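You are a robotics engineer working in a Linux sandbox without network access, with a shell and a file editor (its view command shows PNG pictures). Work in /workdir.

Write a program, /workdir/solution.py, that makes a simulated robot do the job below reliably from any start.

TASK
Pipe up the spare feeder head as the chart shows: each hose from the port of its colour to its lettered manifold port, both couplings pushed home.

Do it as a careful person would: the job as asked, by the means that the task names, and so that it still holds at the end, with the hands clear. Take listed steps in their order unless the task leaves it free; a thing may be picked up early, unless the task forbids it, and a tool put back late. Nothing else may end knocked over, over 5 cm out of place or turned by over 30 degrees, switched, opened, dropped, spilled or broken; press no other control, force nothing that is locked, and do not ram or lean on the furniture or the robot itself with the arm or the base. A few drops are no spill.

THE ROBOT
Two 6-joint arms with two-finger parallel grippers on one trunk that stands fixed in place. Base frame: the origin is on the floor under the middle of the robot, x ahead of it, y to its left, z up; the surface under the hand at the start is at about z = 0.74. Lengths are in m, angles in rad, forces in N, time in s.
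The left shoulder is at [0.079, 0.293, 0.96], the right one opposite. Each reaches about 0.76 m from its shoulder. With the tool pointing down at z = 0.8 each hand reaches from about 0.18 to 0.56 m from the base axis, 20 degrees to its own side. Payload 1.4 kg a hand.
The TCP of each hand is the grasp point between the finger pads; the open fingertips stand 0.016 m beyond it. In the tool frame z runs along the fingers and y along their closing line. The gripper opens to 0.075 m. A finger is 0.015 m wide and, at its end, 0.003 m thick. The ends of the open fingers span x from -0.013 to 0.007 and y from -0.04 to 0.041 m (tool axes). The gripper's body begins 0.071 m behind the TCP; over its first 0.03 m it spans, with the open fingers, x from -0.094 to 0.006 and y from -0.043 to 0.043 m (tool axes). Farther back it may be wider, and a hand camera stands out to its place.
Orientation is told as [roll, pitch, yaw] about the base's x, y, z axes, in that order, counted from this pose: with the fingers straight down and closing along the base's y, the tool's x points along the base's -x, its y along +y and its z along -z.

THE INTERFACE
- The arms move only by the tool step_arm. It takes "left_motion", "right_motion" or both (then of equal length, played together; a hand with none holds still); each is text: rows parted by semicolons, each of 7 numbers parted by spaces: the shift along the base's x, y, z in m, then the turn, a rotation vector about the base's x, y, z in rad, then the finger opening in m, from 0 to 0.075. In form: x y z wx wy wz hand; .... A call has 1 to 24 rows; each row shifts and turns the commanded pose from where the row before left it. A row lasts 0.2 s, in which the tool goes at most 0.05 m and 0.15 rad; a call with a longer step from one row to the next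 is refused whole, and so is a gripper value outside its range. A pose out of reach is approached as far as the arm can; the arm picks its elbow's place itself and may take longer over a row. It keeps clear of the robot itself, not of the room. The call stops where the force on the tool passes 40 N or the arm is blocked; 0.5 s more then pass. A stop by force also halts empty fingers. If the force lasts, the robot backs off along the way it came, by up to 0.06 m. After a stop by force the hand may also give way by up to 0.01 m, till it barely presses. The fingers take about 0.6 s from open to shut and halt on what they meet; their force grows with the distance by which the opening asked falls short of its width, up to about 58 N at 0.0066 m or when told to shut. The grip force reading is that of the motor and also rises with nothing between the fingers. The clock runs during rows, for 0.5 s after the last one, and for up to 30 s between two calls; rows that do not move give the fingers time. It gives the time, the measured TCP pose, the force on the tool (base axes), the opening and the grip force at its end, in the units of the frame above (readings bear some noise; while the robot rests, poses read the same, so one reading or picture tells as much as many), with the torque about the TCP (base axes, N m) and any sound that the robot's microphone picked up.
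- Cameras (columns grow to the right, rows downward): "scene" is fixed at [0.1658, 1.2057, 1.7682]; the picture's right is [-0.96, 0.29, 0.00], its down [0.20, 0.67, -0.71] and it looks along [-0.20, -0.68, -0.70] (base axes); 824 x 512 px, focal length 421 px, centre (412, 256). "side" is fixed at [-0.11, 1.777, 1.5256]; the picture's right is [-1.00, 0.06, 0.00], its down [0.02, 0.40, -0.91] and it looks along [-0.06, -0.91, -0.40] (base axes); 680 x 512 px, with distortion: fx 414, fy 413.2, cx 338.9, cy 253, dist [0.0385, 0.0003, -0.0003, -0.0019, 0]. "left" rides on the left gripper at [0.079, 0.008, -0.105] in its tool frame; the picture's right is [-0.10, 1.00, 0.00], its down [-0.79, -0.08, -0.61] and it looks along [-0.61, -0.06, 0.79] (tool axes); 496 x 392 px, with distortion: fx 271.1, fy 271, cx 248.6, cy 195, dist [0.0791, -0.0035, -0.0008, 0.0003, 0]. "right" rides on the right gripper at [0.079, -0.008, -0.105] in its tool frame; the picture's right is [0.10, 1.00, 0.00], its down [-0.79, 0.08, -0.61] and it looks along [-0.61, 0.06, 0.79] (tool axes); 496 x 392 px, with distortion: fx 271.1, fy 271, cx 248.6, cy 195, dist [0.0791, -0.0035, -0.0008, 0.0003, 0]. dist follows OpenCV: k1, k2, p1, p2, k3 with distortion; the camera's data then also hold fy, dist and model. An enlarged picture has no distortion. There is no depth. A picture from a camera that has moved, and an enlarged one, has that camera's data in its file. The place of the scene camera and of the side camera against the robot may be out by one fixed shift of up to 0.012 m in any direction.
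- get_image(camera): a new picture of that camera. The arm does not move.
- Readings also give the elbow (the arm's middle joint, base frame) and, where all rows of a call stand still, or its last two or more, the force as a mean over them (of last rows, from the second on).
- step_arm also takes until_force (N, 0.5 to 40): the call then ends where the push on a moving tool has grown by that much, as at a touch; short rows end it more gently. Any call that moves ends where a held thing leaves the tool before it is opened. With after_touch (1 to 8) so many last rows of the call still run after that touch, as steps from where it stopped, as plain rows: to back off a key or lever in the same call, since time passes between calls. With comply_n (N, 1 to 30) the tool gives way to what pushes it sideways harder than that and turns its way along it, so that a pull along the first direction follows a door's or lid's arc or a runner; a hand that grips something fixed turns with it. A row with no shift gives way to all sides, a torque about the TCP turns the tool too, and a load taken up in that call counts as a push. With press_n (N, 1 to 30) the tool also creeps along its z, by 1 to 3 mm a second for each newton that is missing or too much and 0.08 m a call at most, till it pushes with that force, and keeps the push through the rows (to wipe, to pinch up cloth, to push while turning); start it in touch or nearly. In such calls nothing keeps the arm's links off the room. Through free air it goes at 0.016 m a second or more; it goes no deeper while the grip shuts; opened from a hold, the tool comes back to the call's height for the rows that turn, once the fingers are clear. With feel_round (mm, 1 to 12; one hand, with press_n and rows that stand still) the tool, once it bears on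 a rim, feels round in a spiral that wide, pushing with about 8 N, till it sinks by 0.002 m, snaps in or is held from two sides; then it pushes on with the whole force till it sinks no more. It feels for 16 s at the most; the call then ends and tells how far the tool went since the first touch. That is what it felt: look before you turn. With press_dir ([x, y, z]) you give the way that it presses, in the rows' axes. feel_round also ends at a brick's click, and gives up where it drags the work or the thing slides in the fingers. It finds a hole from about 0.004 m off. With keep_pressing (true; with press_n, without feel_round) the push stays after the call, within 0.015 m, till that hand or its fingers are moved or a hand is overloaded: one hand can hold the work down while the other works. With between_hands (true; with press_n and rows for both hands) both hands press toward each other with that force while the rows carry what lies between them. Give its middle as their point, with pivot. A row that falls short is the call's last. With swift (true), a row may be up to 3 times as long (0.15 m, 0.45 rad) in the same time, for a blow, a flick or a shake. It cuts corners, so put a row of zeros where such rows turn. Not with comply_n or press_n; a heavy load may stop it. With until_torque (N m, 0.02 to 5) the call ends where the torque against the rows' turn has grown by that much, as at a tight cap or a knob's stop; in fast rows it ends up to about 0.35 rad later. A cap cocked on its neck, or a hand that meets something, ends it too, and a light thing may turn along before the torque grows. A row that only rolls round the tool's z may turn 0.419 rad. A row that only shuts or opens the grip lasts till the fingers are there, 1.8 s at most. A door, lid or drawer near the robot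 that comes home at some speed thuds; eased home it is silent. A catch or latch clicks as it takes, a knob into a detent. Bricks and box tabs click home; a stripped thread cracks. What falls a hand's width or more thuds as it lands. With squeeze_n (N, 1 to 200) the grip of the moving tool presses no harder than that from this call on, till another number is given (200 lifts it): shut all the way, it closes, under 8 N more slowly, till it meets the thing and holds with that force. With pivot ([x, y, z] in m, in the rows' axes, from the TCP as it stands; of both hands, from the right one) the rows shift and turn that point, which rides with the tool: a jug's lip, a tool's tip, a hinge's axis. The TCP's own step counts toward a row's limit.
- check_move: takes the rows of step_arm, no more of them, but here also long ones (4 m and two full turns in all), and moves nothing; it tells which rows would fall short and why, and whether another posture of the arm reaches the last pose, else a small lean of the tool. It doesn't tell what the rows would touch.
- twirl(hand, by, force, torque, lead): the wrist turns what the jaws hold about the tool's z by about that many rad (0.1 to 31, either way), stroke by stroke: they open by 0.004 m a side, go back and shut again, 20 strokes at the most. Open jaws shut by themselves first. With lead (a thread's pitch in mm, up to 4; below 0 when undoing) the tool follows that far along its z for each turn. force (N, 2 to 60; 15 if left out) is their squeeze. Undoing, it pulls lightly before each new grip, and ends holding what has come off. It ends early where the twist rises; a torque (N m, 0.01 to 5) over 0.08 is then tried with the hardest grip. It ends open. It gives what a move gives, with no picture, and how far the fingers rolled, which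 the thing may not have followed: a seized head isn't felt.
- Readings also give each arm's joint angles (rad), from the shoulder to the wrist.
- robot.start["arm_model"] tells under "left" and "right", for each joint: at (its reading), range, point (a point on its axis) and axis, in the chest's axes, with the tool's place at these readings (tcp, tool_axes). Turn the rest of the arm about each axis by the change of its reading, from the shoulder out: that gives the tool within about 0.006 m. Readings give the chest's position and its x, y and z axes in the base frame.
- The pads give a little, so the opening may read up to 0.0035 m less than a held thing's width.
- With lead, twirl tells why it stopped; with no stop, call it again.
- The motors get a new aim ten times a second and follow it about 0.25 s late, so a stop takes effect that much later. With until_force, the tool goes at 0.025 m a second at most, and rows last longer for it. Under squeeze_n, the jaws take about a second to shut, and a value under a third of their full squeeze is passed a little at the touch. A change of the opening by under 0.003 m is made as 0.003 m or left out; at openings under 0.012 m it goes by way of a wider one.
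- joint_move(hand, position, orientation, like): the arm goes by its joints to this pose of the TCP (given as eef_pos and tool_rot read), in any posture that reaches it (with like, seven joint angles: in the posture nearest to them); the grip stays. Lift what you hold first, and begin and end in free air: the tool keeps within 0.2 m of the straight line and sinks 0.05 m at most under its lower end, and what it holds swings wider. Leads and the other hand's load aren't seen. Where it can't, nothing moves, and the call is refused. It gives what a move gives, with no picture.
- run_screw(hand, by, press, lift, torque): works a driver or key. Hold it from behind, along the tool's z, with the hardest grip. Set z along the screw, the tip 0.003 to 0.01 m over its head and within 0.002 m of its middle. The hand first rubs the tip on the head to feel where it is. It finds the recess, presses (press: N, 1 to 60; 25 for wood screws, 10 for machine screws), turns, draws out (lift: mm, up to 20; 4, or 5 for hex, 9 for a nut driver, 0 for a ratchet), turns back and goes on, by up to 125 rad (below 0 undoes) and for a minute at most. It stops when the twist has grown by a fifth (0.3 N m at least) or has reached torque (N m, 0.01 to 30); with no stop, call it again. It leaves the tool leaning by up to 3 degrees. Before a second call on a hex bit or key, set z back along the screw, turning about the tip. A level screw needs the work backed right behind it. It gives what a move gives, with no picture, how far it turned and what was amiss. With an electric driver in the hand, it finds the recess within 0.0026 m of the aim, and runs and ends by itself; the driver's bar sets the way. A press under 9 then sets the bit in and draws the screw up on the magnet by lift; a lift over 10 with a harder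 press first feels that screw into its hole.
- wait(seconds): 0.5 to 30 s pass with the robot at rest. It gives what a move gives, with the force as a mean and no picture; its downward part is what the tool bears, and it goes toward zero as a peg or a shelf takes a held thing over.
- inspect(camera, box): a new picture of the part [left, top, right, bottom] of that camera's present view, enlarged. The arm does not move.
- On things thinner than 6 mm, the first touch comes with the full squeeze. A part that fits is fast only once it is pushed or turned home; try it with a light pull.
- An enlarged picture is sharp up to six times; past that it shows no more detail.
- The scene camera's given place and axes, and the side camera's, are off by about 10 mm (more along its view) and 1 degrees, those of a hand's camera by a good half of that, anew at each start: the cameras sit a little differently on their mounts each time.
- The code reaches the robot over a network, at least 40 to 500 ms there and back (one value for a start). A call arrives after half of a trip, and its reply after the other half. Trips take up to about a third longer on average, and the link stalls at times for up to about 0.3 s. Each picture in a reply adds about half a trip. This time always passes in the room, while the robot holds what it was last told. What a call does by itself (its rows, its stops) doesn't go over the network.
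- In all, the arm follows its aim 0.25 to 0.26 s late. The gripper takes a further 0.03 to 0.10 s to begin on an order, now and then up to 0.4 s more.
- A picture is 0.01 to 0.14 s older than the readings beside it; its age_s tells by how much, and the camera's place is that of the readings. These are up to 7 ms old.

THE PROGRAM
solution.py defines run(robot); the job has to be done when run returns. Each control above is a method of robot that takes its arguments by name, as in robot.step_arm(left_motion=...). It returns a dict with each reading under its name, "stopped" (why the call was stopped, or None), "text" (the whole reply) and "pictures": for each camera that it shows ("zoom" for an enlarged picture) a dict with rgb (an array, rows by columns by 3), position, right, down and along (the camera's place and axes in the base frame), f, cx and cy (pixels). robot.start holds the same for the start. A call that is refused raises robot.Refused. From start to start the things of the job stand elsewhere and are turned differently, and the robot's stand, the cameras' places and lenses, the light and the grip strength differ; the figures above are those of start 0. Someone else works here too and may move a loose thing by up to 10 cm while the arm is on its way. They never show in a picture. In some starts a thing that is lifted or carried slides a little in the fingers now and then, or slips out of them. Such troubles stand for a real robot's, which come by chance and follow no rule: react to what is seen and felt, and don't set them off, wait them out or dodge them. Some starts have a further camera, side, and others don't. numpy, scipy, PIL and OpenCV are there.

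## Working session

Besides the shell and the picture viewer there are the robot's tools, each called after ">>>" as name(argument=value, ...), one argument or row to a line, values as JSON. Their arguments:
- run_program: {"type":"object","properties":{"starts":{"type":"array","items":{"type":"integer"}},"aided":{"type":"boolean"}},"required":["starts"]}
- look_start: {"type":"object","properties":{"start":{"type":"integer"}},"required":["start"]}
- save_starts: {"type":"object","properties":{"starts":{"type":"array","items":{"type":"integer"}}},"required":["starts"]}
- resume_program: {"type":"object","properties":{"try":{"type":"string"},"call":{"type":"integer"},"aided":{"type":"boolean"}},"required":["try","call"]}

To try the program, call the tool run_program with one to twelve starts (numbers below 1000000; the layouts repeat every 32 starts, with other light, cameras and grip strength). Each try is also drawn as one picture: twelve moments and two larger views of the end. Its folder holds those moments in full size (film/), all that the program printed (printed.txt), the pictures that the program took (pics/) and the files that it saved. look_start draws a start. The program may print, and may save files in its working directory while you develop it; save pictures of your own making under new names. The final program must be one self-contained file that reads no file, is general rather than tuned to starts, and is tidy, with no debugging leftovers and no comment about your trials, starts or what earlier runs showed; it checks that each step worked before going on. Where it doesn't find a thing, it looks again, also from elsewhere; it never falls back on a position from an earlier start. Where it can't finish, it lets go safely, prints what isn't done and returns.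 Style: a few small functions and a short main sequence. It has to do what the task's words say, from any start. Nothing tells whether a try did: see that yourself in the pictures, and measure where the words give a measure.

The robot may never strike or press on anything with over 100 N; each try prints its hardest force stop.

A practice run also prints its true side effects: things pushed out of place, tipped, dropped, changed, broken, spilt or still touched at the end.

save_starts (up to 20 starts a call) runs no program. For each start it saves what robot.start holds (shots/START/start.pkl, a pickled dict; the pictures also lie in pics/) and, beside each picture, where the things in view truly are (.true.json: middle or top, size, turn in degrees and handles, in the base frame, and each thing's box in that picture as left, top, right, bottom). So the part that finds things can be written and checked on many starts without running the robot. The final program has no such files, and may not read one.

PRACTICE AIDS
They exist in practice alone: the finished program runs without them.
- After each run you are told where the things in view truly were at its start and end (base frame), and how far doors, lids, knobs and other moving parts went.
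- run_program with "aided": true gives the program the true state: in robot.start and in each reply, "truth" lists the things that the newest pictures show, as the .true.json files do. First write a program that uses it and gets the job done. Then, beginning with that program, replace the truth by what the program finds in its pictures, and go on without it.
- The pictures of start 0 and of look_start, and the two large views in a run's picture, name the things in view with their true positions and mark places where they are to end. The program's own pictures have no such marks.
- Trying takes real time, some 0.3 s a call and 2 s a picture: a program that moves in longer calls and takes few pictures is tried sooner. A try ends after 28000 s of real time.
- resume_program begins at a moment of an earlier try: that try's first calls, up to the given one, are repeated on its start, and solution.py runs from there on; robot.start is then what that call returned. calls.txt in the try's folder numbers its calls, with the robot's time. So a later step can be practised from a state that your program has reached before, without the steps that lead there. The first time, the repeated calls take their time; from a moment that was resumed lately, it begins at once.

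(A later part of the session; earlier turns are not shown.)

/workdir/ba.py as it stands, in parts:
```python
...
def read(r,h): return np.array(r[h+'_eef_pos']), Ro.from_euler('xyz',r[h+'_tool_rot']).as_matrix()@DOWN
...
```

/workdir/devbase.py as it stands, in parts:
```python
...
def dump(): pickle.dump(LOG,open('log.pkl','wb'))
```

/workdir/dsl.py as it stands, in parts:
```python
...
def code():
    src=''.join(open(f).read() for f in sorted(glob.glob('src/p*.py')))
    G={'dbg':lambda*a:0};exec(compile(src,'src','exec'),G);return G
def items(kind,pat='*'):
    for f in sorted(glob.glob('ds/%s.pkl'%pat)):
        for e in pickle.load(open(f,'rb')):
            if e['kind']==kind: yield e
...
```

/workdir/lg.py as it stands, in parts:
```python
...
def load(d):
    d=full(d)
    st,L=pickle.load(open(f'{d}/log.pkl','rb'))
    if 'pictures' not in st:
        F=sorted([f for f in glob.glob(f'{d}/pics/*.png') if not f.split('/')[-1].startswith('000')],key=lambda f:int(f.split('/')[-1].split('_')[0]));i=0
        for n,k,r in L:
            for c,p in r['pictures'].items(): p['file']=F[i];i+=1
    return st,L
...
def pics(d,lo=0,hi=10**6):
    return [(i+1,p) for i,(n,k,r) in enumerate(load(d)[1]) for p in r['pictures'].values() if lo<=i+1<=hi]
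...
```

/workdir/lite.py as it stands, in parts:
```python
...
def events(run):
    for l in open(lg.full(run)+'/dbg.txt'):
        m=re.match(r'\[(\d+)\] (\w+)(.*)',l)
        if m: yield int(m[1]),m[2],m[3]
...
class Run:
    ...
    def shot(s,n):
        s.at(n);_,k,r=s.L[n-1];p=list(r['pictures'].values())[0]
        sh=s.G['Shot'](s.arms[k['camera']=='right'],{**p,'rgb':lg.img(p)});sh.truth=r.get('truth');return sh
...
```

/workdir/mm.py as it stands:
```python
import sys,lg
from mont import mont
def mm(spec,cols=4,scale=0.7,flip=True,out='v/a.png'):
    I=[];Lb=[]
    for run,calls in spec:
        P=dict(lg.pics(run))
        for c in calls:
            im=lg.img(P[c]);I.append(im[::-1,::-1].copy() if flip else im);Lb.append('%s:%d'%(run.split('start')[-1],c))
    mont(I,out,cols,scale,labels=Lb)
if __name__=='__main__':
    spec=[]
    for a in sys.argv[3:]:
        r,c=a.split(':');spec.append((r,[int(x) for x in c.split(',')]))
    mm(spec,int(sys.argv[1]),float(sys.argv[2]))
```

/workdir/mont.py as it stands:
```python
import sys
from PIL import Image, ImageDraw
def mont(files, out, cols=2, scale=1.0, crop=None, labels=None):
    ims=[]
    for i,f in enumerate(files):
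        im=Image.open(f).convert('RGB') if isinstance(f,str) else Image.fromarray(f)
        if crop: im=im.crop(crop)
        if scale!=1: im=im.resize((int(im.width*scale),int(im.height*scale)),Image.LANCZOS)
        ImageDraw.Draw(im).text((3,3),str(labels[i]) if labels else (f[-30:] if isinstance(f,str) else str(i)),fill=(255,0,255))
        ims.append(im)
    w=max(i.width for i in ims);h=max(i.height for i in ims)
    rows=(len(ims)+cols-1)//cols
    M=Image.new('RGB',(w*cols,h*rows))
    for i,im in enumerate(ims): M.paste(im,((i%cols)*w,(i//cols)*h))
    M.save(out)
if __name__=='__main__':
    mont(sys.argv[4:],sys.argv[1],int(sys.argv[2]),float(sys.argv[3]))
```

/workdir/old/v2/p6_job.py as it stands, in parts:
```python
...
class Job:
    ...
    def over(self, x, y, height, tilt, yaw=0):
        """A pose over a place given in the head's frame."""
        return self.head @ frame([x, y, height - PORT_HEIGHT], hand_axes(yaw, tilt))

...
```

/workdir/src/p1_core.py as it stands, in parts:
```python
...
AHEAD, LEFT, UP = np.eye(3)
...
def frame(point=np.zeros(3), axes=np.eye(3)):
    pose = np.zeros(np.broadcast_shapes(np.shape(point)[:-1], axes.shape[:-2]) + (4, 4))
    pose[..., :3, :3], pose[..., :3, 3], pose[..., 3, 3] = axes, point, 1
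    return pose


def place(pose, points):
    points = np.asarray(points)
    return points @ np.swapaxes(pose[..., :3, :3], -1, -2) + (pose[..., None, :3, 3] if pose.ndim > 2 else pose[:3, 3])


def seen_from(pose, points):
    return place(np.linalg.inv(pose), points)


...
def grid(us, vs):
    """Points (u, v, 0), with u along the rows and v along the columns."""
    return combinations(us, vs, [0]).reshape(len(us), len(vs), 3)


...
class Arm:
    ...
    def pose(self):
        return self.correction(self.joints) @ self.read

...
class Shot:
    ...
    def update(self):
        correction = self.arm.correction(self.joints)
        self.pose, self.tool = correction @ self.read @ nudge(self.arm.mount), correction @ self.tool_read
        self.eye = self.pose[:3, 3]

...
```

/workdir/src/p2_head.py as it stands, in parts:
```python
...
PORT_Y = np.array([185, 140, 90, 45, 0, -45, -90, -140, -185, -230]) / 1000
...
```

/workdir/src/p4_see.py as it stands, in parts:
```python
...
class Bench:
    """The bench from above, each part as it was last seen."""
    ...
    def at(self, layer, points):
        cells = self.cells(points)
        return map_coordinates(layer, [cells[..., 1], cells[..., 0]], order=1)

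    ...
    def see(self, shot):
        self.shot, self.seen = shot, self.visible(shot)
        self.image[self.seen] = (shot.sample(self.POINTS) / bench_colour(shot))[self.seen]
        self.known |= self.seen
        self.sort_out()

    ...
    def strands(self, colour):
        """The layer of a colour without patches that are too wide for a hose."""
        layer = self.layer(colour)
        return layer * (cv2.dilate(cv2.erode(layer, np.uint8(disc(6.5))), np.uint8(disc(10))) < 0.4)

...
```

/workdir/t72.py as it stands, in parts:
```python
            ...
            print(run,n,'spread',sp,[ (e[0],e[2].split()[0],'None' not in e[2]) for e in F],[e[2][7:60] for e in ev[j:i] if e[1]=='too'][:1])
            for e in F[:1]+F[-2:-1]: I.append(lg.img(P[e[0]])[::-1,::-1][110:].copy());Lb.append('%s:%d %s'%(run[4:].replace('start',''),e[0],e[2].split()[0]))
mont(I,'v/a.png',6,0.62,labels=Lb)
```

View /workdir/v/a.png

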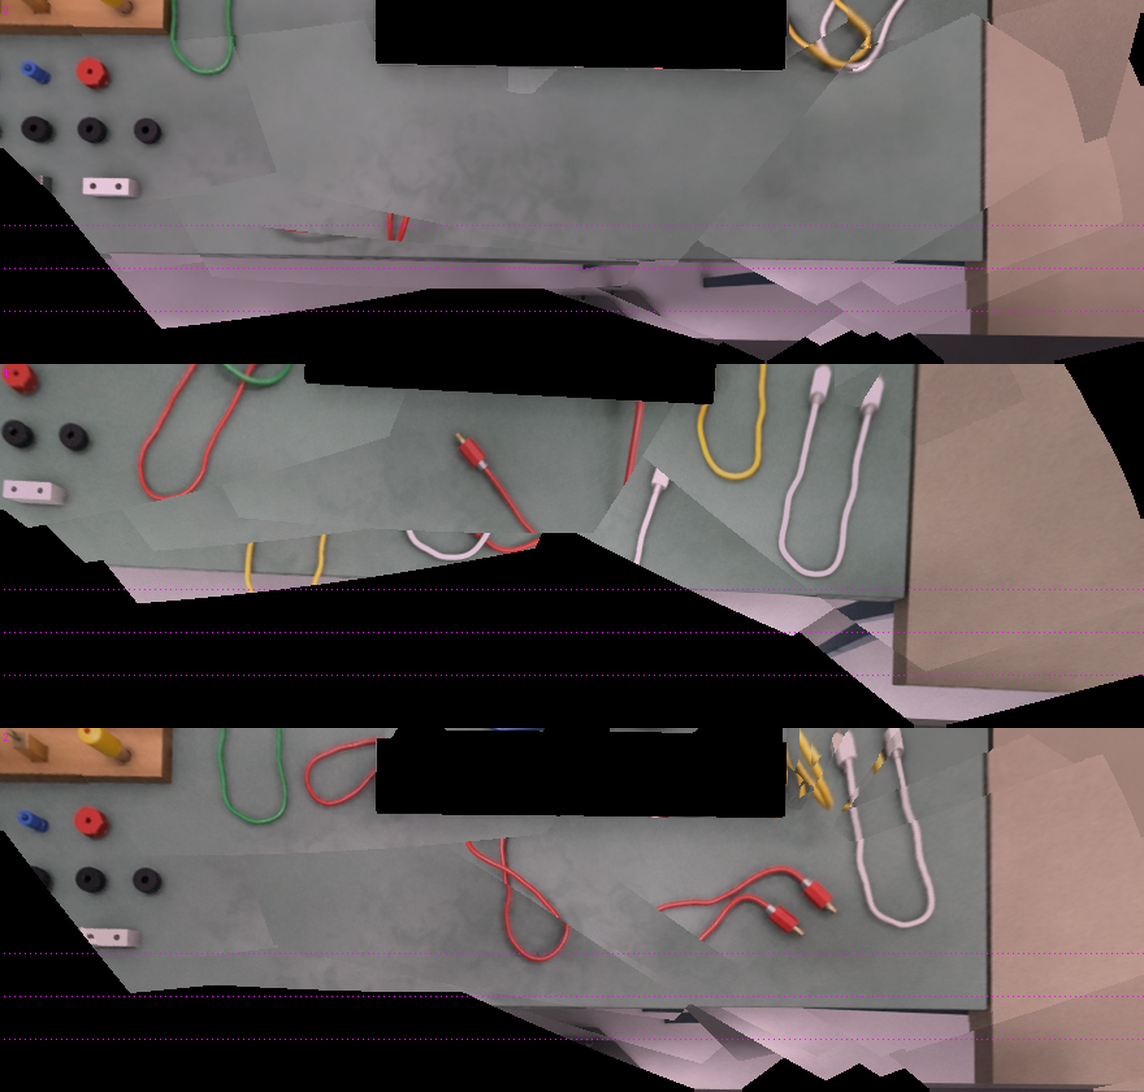

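```bash
cd /workdir && cat > t74.py <<'EOF'
"""after each transfer: the spot, and where both couplings truly lay (aided runs)"""
import sys,re,glob,numpy as np
rows=[]
for d in sorted(sum([glob.glob('runs/%s_start*'%r) for r in sys.argv[1:]],[])):
    L=open(d+'/dbg.txt').read().split('\n');anch=False
    for i,l in enumerate(L):
        m=re.match(r'\[(\d+)\] spot \[\s*(\S+)\s+(\S+)\s+\S+\s*\] (\S+) (\S+)',l)
        if not m: continue
        prev=next(x for x in L[i::-1] if ' close ' in x or ' unplugged' in x)
        f=next(x for x in L[i::-1] if ' find ' in x);col=f.split()[2]
        ctx=next(x for x in L[i::-1] if ' landings' in x or ' spread' in x or 'secured' in x)
        T=re.findall(r'\((\S+) (\S+) (\S+) h(\S+) t(\S+)\)',' '.join([x for x in L[i+1:] if ' find ' in x or ' picked' in x][:1]))
        if 'landings' not in ctx or not T: continue
        T=np.array(T,float);beh=re.search(r' s(\S+) .*side(\S+)',prev)
        edge=0.297 if int(d.split('start')[1])%32==26 else 0.247
        rows.append((T[:,0].min()-edge,d[5:],m[1],col,prev.split()[2],beh and beh.groups(),m[2],m[3],m[4],m[5],T[:,[0,1,2,3]].round(2).tolist()))
rows.sort();print(len(rows),np.percentile([r[0] for r in rows],[2,5,10,25,50,75]).round(3))
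for r in rows[:22]: print('%.3f'%r[0],*r[1:])
EOF
ls runs | cut -c1-3 | uniq -c | tail -22 | tr '\n' ' '; grep -l " h-\?[0-9]* t" runs/0[234]*/dbg.txt | cut -c6-8 | uniq -c | tr '\n' ' '; python t74.py 024 025 026 027 028 029 030 031
```

```text
      1 021       1 022       6 023       1 024       6 025       3 026       6 027      12 028       1 029       1 030      12 031      10 032      12 033       6 035      12 036       1 038       1 039       1 040       1 041       1 042      12 043      12 044       6 025       3 026       6 027      12 028       1 029       1 030      12 031      10 032       6 035 173 [0.022 0.072 0.078 0.095 0.131 0.162]
-0.106 031_start20 366 yellow L ('0.025', '-1') -0.11 -0.17 30.0 0.72 [[0.14, 0.18, -683.0, -67.0], [0.25, 0.15, -724.0, -110.0]]
-0.008 031_start20 351 yellow 0.0159 None -0.08 0.16 -15.0 0.74 [[0.3, 0.34, 11.0, -127.0], [0.24, 0.5, 10.0, -172.0]]
0.015 028_start18 537 blue L ('0.054', '-1') -0.08 -0.23 30.0 0.2 [[0.39, -0.09, 16.0, 105.0], [0.26, -0.1, -268.0, -86.0]]
0.017 031_start31 589 red R ('0.025', '+1') -0.14 -0.41 -76.0 0.64 [[0.26, -0.18, 9.0, -165.0], [0.33, 0.04, 11.0, 69.0]]
0.029 031_start47 150 white R ('0.054', '+1') -0.14 -0.41 -75.0 0.23 [[0.28, -0.08, -246.0, 55.0], [0.41, -0.16, 9.0, -112.0]]
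0.046 031_start47 422 yellow L ('0.072', '+1') -0.02 0.25 45.0 4.16 [[0.44, 0.41, 12.0, -141.0], [0.29, 0.5, 10.0, -110.0]]
0.050 031_start47 249 yellow R ('0.126', '+1') -0.11 -0.41 -60.0 0.12 [[0.37, -0.09, 10.0, 46.0], [0.3, -0.08, 9.0, 114.0]]
0.053 028_start0 335 yellow R ('0.144', '+1') -0.08 -0.38 -45.0 0.09 [[0.39, -0.23, 8.0, -122.0], [0.3, -0.22, 8.0, -138.0]]
0.071 031_start31 154 yellow R ('0.108', '+1') -0.14 -0.41 -61.0 0.25 [[0.38, -0.19, 9.0, -65.0], [0.32, -0.22, 9.0, -69.0]]
0.072 028_start22 141 white L ('0.072', '+1') -0.14 -0.35 -75.0 0.33 [[0.35, -0.16, 9.0, 116.0], [0.32, -0.16, 11.0, 86.0]]
0.074 031_start17 298 blue L ('0.054', '+1') -0.05 0.16 -0.0 3.37 [[0.32, 0.28, 11.0, 150.0], [0.39, 0.32, 19.0, 155.0]]
0.075 028_start19 262 yellow L ('0.090', '+1') -0.14 -0.29 -76.0 0.34 [[0.55, -0.05, 56.0, -35.0], [0.32, -0.12, 10.0, -102.0]]
0.075 028_start26 145 white L ('0.072', '-1') -0.14 0.28 27.0 0.04 [[0.37, 0.54, 9.0, 30.0], [0.39, 0.52, 9.0, 44.0]]
0.076 028_start18 436 yellow 0.016 None -0.02 0.28 -15.0 0.17 [[0.32, 0.22, 15.0, -82.0], [0.46, 0.36, 39.0, 1.0]]
0.077 028_start0 151 white R ('0.025', '+1') -0.14 -0.41 -60.0 0.22 [[0.48, -0.12, 9.0, -21.0], [0.32, -0.24, 9.0, -76.0]]
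0.077 028_start0 644 green L ('0.025', '+1') -0.14 -0.41 -45.0 0.5 [[0.55, -0.08, 58.0, -16.0], [0.32, -0.23, 9.0, -99.0]]
0.077 028_start3 362 white R ('0.025', '+1') -0.14 -0.41 -62.0 0.21 [[0.49, -0.12, 14.0, -31.0], [0.32, -0.23, 8.0, -80.0]]
0.077 031_start36 208 white L ('0.108', '+1') -0.14 -0.38 -76.0 0.15 [[0.35, -0.14, 8.0, -95.0], [0.32, -0.15, 8.0, -83.0]]
0.081 028_start0 560 blue L ('0.090', '+1') -0.14 -0.38 -75.0 0.1 [[0.4, -0.17, 8.0, -76.0], [0.33, -0.18, 8.0, -82.0]]
0.081 031_start17 117 white R ('0.025', '+1') -0.14 -0.41 -75.0 0.3 [[0.41, -0.19, 10.0, -66.0], [0.33, -0.22, 8.0, -74.0]]
0.081 031_start17 209 yellow R ('0.090', '+1') -0.14 -0.44 -75.0 0.62 [[0.44, -0.28, 8.0, -68.0], [0.33, -0.3, 8.0, -85.0]]
0.081 031_start47 267 yellow L ('0.072', '+1') -0.14 -0.41 -75.0 0.55 [[0.33, -0.22, 11.0, 95.0], [0.4, -0.21, 10.0, 89.0]]
```

```bash
cd /workdir && grep -E "yellow|spread|picked|set down|unplugged|spot|close" runs/031_start20/dbg.txt | grep -v cand | awk -F'[][]' '$2>230 && $2<400' | cut -c1-230; echo; grep -E "yellow|spread|picked|set down|unplugged|spot|close" runs/033_start52/dbg.txt | grep -v cand| awk -F'[][]' '$2>245 && $2<325' | cut -c1-200; python mm.py 4 0.8 033_start52:$(python -c "
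import lg;print(','.join(str(n) for n,p in lg.pics('033_start52',245,320)))") 031_start20:$(python -c "
import lg;print(','.join(str(n) for n,p in lg.pics('031_start20',250,375)))")
```

```text
[232] set down True 0.0051 None (0.382 -0.156 8 h126 t90) (0.451 -0.110 19 h136 t90)
[238] close L c0.00 s0.025 [ 0.381 -0.151] h-51 z[ 0.5 -0. ] side+1 PLUG
[243] picked 0.0159 (0.381 -0.158 9 h131 t92) (0.449 -0.109 9 h132 t91)
[243] spread 0.75 [0.3999 0.3063]
[268] close L c0.00 s0.025 [0.38 0.29] h53 z[0.5 0. ] side-1 PLUG
[273] picked 0.0159 (0.467 0.128 40 h-180 t91) (0.374 0.305 9 h-128 t90)
[295] find yellow [1] right [ 0.5945 -0.1055  0.746 ] R c1.44 s0.090 [ 0.578 -0.127] h-26 z[0.2 0.1] side+1  (0.656 -0.107 9 h-38 t90) (0.626 -0.171 9 h-43 t93)
[297] close R c1.42 s0.090 [ 0.578 -0.128] h-26 z[0.2 0.1] side+1 
[302] picked 0.0051 (0.652 -0.099 11 h-21 t100) (0.644 -0.140 11 h-17 t95)
[302] spot [-0.14 -0.38 -0.03] -75.0 0.33
[306] set down True 0.0051 None (0.444 -0.173 11 h-48 t95) (0.356 -0.185 18 h-66 t99)
[312] find yellow [1] left [ 0.3363 -0.1709  0.7479] L c0.00 s0.025 [ 0.443 -0.169] h-31 z[0.5 0. ] side+1 PLUG (0.444 -0.173 10 h-47 t94) (0.349 -0.193 11 h-73 t98)
[314] close L c0.00 s0.025 [ 0.441 -0.172] h-30 z[0.5 0. ] side+1 PLUG
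[319] picked 0.0165 (0.442 -0.174 11 h-55 t95) (0.347 -0.194 11 h-75 t98)
[319] spread 0.75 [0.4005 0.3963]
[343] find yellow [-1, 1] left [0.4005 0.4363 0.7479] None (0.467 0.218 40 h12 t89) (0.272 0.210 -193 h-61 t26)
[345] find yellow [-1, 1] left [0.4514 0.5297 0.7399] None (0.467 0.218 40 h12 t89) (0.272 0.210 -193 h-61 t26)
[347] find yellow [-1, 1] left [0.3795 0.2502 0.7399] None (0.467 0.218 40 h12 t89) (0.272 0.210 -193 h-61 t26)
[351] unplugged 0.0159 pop None
[351] spot [-0.08  0.16 -0.03] -15.0 0.74
[355] set down True 0.0159 None (0.386 0.333 16 h-66 t93) (0.310 0.611 12 h-78 t74)
[359] find yellow [1] left [0.3715 0.3406 0.7479] L c1.39 s0.025 [0.313 0.355] h-108 z[-0.  0.] side-1  (0.298 0.339 11 h-127 t96) (0.239 0.496 10 h-172 t95)
[361] close L c1.47 s0.025 [0.315 0.352] h-108 z[-0. -0.] side-1 
[366] picked 0.0168 (0.297 0.340 11 h-126 t95) (0.239 0.496 10 h-172 t95)
[366] spot [-0.11 -0.17 -0.03] 30.0 0.72
[371] set down True 0.0168 None (0.354 -0.005 18 h2 t98) (0.152 -0.013 -303 h-146 t24)
[375] find yellow [1] left [ 0.4034 -0.1314  0.7479] None (0.141 0.176 -683 h-67 t80) (0.252 0.149 -724 h-110 t56)
[378] find yellow [1] right [ 0.4265 -0.2001  0.7399] None (0.141 0.176 -683 h-67 t80) (0.252 0.149 -724 h-110 t56)
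[381] find yellow [1] left [0.3779 0.0102 0.7399] None (0.141 0.176 -683 h-67 t80) (0.252 0.149 -724 h-110 t56)
[384] find yellow [1] right [ 0.6265 -0.2015  0.7399] None (0.141 0.176 -683 h-67 t80) (0.252 0.149 -724 h-110 t56)
[387] find yellow [1] left [0.3795 0.2502 0.7399] None (0.141 0.176 -683 h-67 t80) (0.252 0.149 -724 h-110 t56)
[389] find yellow [1] left [0.649  0.1684 0.7399] None (0.141 0.176 -683 h-67 t80) (0.252 0.149 -724 h-110 t56)
[391] find yellow [1] left [0.4514 0.5297 0.7399] None (0.141 0.176 -683 h-67 t80) (0.252 0.149 -724 h-110 t56)
[393] find yellow [1] left [0.6313 0.5085 0.7399] None (0.141 0.176 -683 h-67 t80) (0.252 0.149 -724 h-110 t56)
[397] close L c1.27 s0.072 [0.641 0.085] h-73 z[0.5 0.2] side-1 

[250] find yellow [1] right [ 0.5465 -0.1265  0.746 ] R c1.29 s0.025 [ 0.606 -0.153] h-21 z[0.3 0.2] side+1  
[252] close R c1.48 s0.025 [ 0.603 -0.15 ] h-24 z[0.3 0.2] side+1 
[257] picked 0.0168 
[257] spot [-0.14 -0.41 -0.03] -76.0 0.63
[261] set down True 0.0168 None 
[265] find yellow [1] right [ 0.3335 -0.2001  0.7478] L c0.09 s0.025 [ 0.339 -0.21 ] h-69 z[0.5 0. ] side+1 PLUG 
[269] close L c0.00 s0.025 [ 0.342 -0.218] h-73 z[0.5 0. ] side+1 PLUG
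[274] picked 0.0162 
[274] spread 0.75 [0.4046 0.3963]
[298] find yellow [-1, 1] left [0.4046 0.4363 0.7478] L c0.00 s0.025 [0.336 0.435] h93 z[0.5 0. ] side-1 PLUG 
[300] close L c0.00 s0.025 [0.339 0.444] h96 z[0.5 0. ] side-1 PLUG
[305] picked 0.0168 
```

View /workdir/v/a.png

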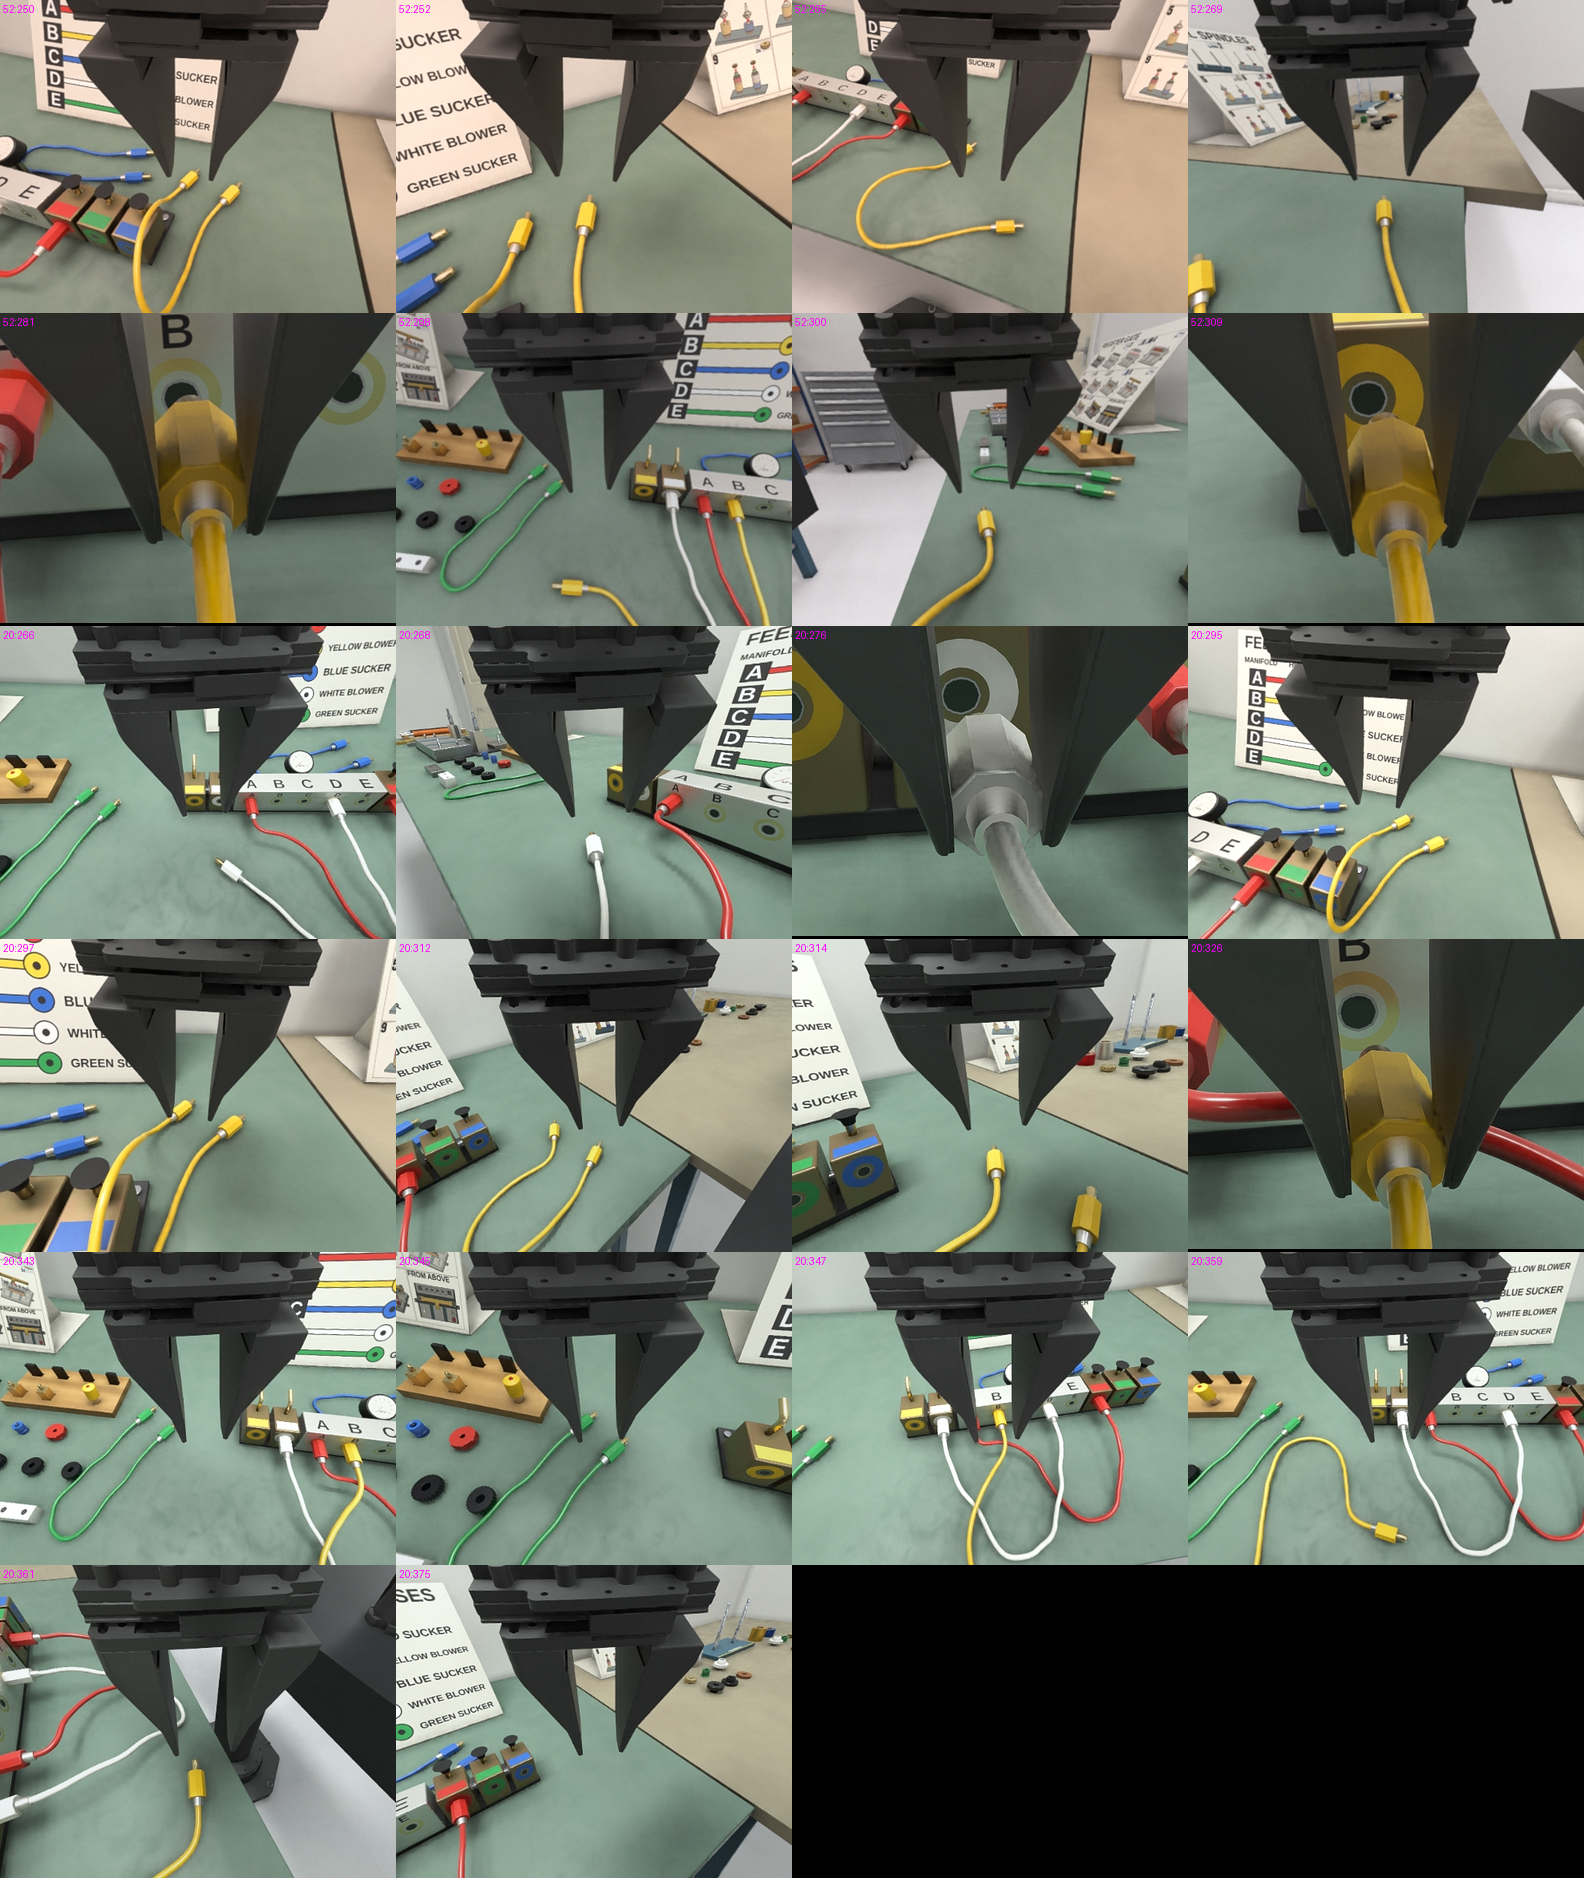

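```bash
cd /workdir && cat > t75.py <<'EOF'
import sys,glob,lite,dsl,lg,pickle,numpy as np,cv2
from mont import mont
G=dsl.code();globals().update({k:v for k,v in G.items() if not k.startswith('__')})
D=[]
for d in sorted(sum([glob.glob('runs/%s_start*'%r) for r in sys.argv[1:]],[])):
    run=d.split('/')[1];ev=list(lite.events(run));R=None
    for i,(n,k,r) in enumerate(ev):
        if k=='unplugged':
            R=R or lite.Run(run,G)
            j=max(a for a in range(i) if ev[a][1] in('spread','unplugged','picked'))
            F=[e for e in ev[j:i] if e[1]=='find'][-3:]
            if not F: continue
            col=F[-1][2].split()[0];B=Bench(R.head)
            R.at(n-2);y=seen_from(R.head,R.arms[0].pose[:3,3])[1];first=int(abs(PORT_Y-y).argmin());B.plugged={first}
            for e in F: B.see(R.shot(e[0]))
            D.append(dict(name='%s:%d %s'%(run[4:].replace('start',''),n,col),col=col,head=R.head,first=first,image=np.float16(B.image),known=B.known,layer=np.float16(B.strands(col))))
pickle.dump(D,open('ds/over.bin','wb'))
EOF
python t75.py 031 033 036 038 043; cat > t76.py <<'EOF'
import pickle,numpy as np,dsl,cv2
from mont import mont
G=dsl.code();globals().update({k:v for k,v in G.items() if not k.startswith('__')})
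I=[];Lb=[]
for e in pickle.load(open('ds/over.bin','rb')):
    B=Bench(e['head']);port=e['head']@frame(LEFT*PORT_Y[e['first']])
    P=place(port,grid(np.arange(0.02,-0.3,-0.002),np.arange(0.28,-0.28,-0.002)))
    im=np.stack([B.at(np.float32(e['image'][...,c])*e['known'],P) for c in range(3)],-1);l=B.at(np.float32(e['layer']),P)
    im=np.uint8(np.clip(im*100,0,255));im[l>0.5]=(255,255,0);im[127,::4]=(255,0,255)
    I.append(im);Lb.append(e['name'])
mont(I,'v/a.png',6,1.1,labels=Lb)
EOF
python t76.py; python t50.py 043 036
```

```text
043
  red -1 72(0.8:-8,15,42) 73(0.8:-8,13,35) 74(0.8:-8,16,44) 75(0.8:-8,15,43) 77(0.8:-8,15,45) 79(0.8:?) 79(1.0:?) 79(0.5:-1,13,38) 81(0.8:-11,15,49) 95(0.8:?) 95(1.0:?)
  red 1 76(0.8:-8,15,41) 78(0.8:-8,15,40) 80(0.8:-9,14,40) 82(0.8:-13,15,57) 95(0.8:?) 95(1.0:?) 95(1.0:-1,22,67) 95(0.5:-2,18,38) 95(0.8:?) 95(1.0:-16,26,104)
  white -1 95(0.8:-7,20,40)
  white 1 72(1.0:-14,11,89) 73(1.0:-12,13,31) 74(1.0:-9,15,44) 75(1.0:-10,15,43) 76(1.0:-9,15,44) 77(1.0:?) 77(0.8:-7,14,37) 77(1.0:-10,17,48) 78(1.0:-10,16,50) 79(1.0:-9,15,44) 80(1.0:-15,10,93) 81(1.0:-10,16,47) 82(1.0:-10,16,50)
  yellow 1 72(0.8:-12,10,15) 73(0.8:-8,15,40) 74(0.8:-8,14,36) 75(0.8:-8,13,31) 76(0.8:-9,14,42) 77(0.8:-9,15,47) 78(0.8:-8,14,40) 79(0.8:-9,10,24) 80(0.8:-9,14,42) 81(0.8:-8,15,42) 82(0.8:-9,14,40) 95(0.8:-7,11,22)
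  blue -1 72(1.0:-5,13,23) 72(0.8:-10,18,49) 73(1.0:-9,15,45) 74(1.0:-3,9,11) 75(1.0:-11,15,50) 76(1.0:-9,16,45) 77(1.0:-9,16,46) 78(1.0:-9,16,50) 79(1.0:-9,17,48) 80(1.0:-9,15,47) 81(1.0:-7,14,52) 82(1.0:-11,14,36) 95(1.0:-10,19,50)
  green -1 72(1.0:-11,19,54) 73(1.0:-7,17,50) 74(1.0:-6,14,33) 75(1.0:-9,19,59) 76(1.0:-9,16,47) 77(1.0:-5,11,25) 78(1.0:-10,17,50) 79(1.0:-9,17,50) 80(1.0:-10,17,50) 81(1.0:-10,16,50) 82(1.0:-10,16,49) 95(1.0:-3,9,14) 95(0.8:?) 95(1.0:-8,16,54)
036
  red -1 61(0.8:-8,16,45) 66(0.8:-8,15,40) 67(0.8:-8,6,20) 70(0.8:-10,-2,-56)
  red 1 60(0.8:-8,14,42) 62(0.8:-8,15,41) 64(0.8:-6,14,40) 65(0.8:-11,20,60) 68(0.8:-8,14,40) 69(0.8:-3,7,12) 71(0.8:?) 71(1.0:-12,13,40)
  white 1 60(1.0:-10,16,50) 61(1.0:-9,15,44) 62(1.0:?) 62(0.8:?) 62(0.5:-8,14,40) 63(0.8:-7,14,37) 64(1.0:-10,16,50) 65(1.0:-9,15,47) 66(1.0:-10,16,50) 67(1.0:-11,17,40) 68(1.0:-10,17,50) 69(1.0:-12,16,58) 70(1.0:-9,27,57) 71(1.0:-10,16,50)
  yellow 1 60(0.8:-8,14,40) 61(0.8:-6,11,26) 62(0.8:-7,20,63) 63(0.8:-9,16,44) 64(1.0:-11,10,20) 65(0.8:-8,23,47) 66(0.8:-8,14,40) 67(0.8:-6,10,9) 68(0.8:-8,15,40) 69(0.8:-10,25,53) 70(1.0:-9,23,50) 71(0.8:-5,12,33) 71(1.0:-6,11,12) 71(0.5:-12,13,23)
  blue -1 60(1.0:-3,9,10) 61(1.0:-6,13,28) 61(0.8:-9,17,44) 62(1.0:-12,13,30) 63(0.8:-8,16,44) 64(1.0:-9,16,47) 65(1.0:?) 65(0.8:-4,10,20) 66(1.0:-9,15,40) 67(1.0:-9,15,50) 68(1.0:?) 68(0.8:-10,17,46) 69(1.0:-10,17,47) 70(1.0:-11,18,60) 71(1.0:-9,17,46)
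  green -1 60(1.0:-12,21,59) 61(1.0:?) 61(0.8:-9,17,50) 62(1.0:-12,16,48) 63(1.0:-8,15,49) 64(1.0:-10,17,51) 65(1.0:-10,18,51) 66(1.0:-9,16,46) 67(1.0:-9,17,54) 68(1.0:-4,10,20) 69(1.0:-9,16,46) 70(1.0:-9,16,53) 71(1.0:-10,17,49)
```

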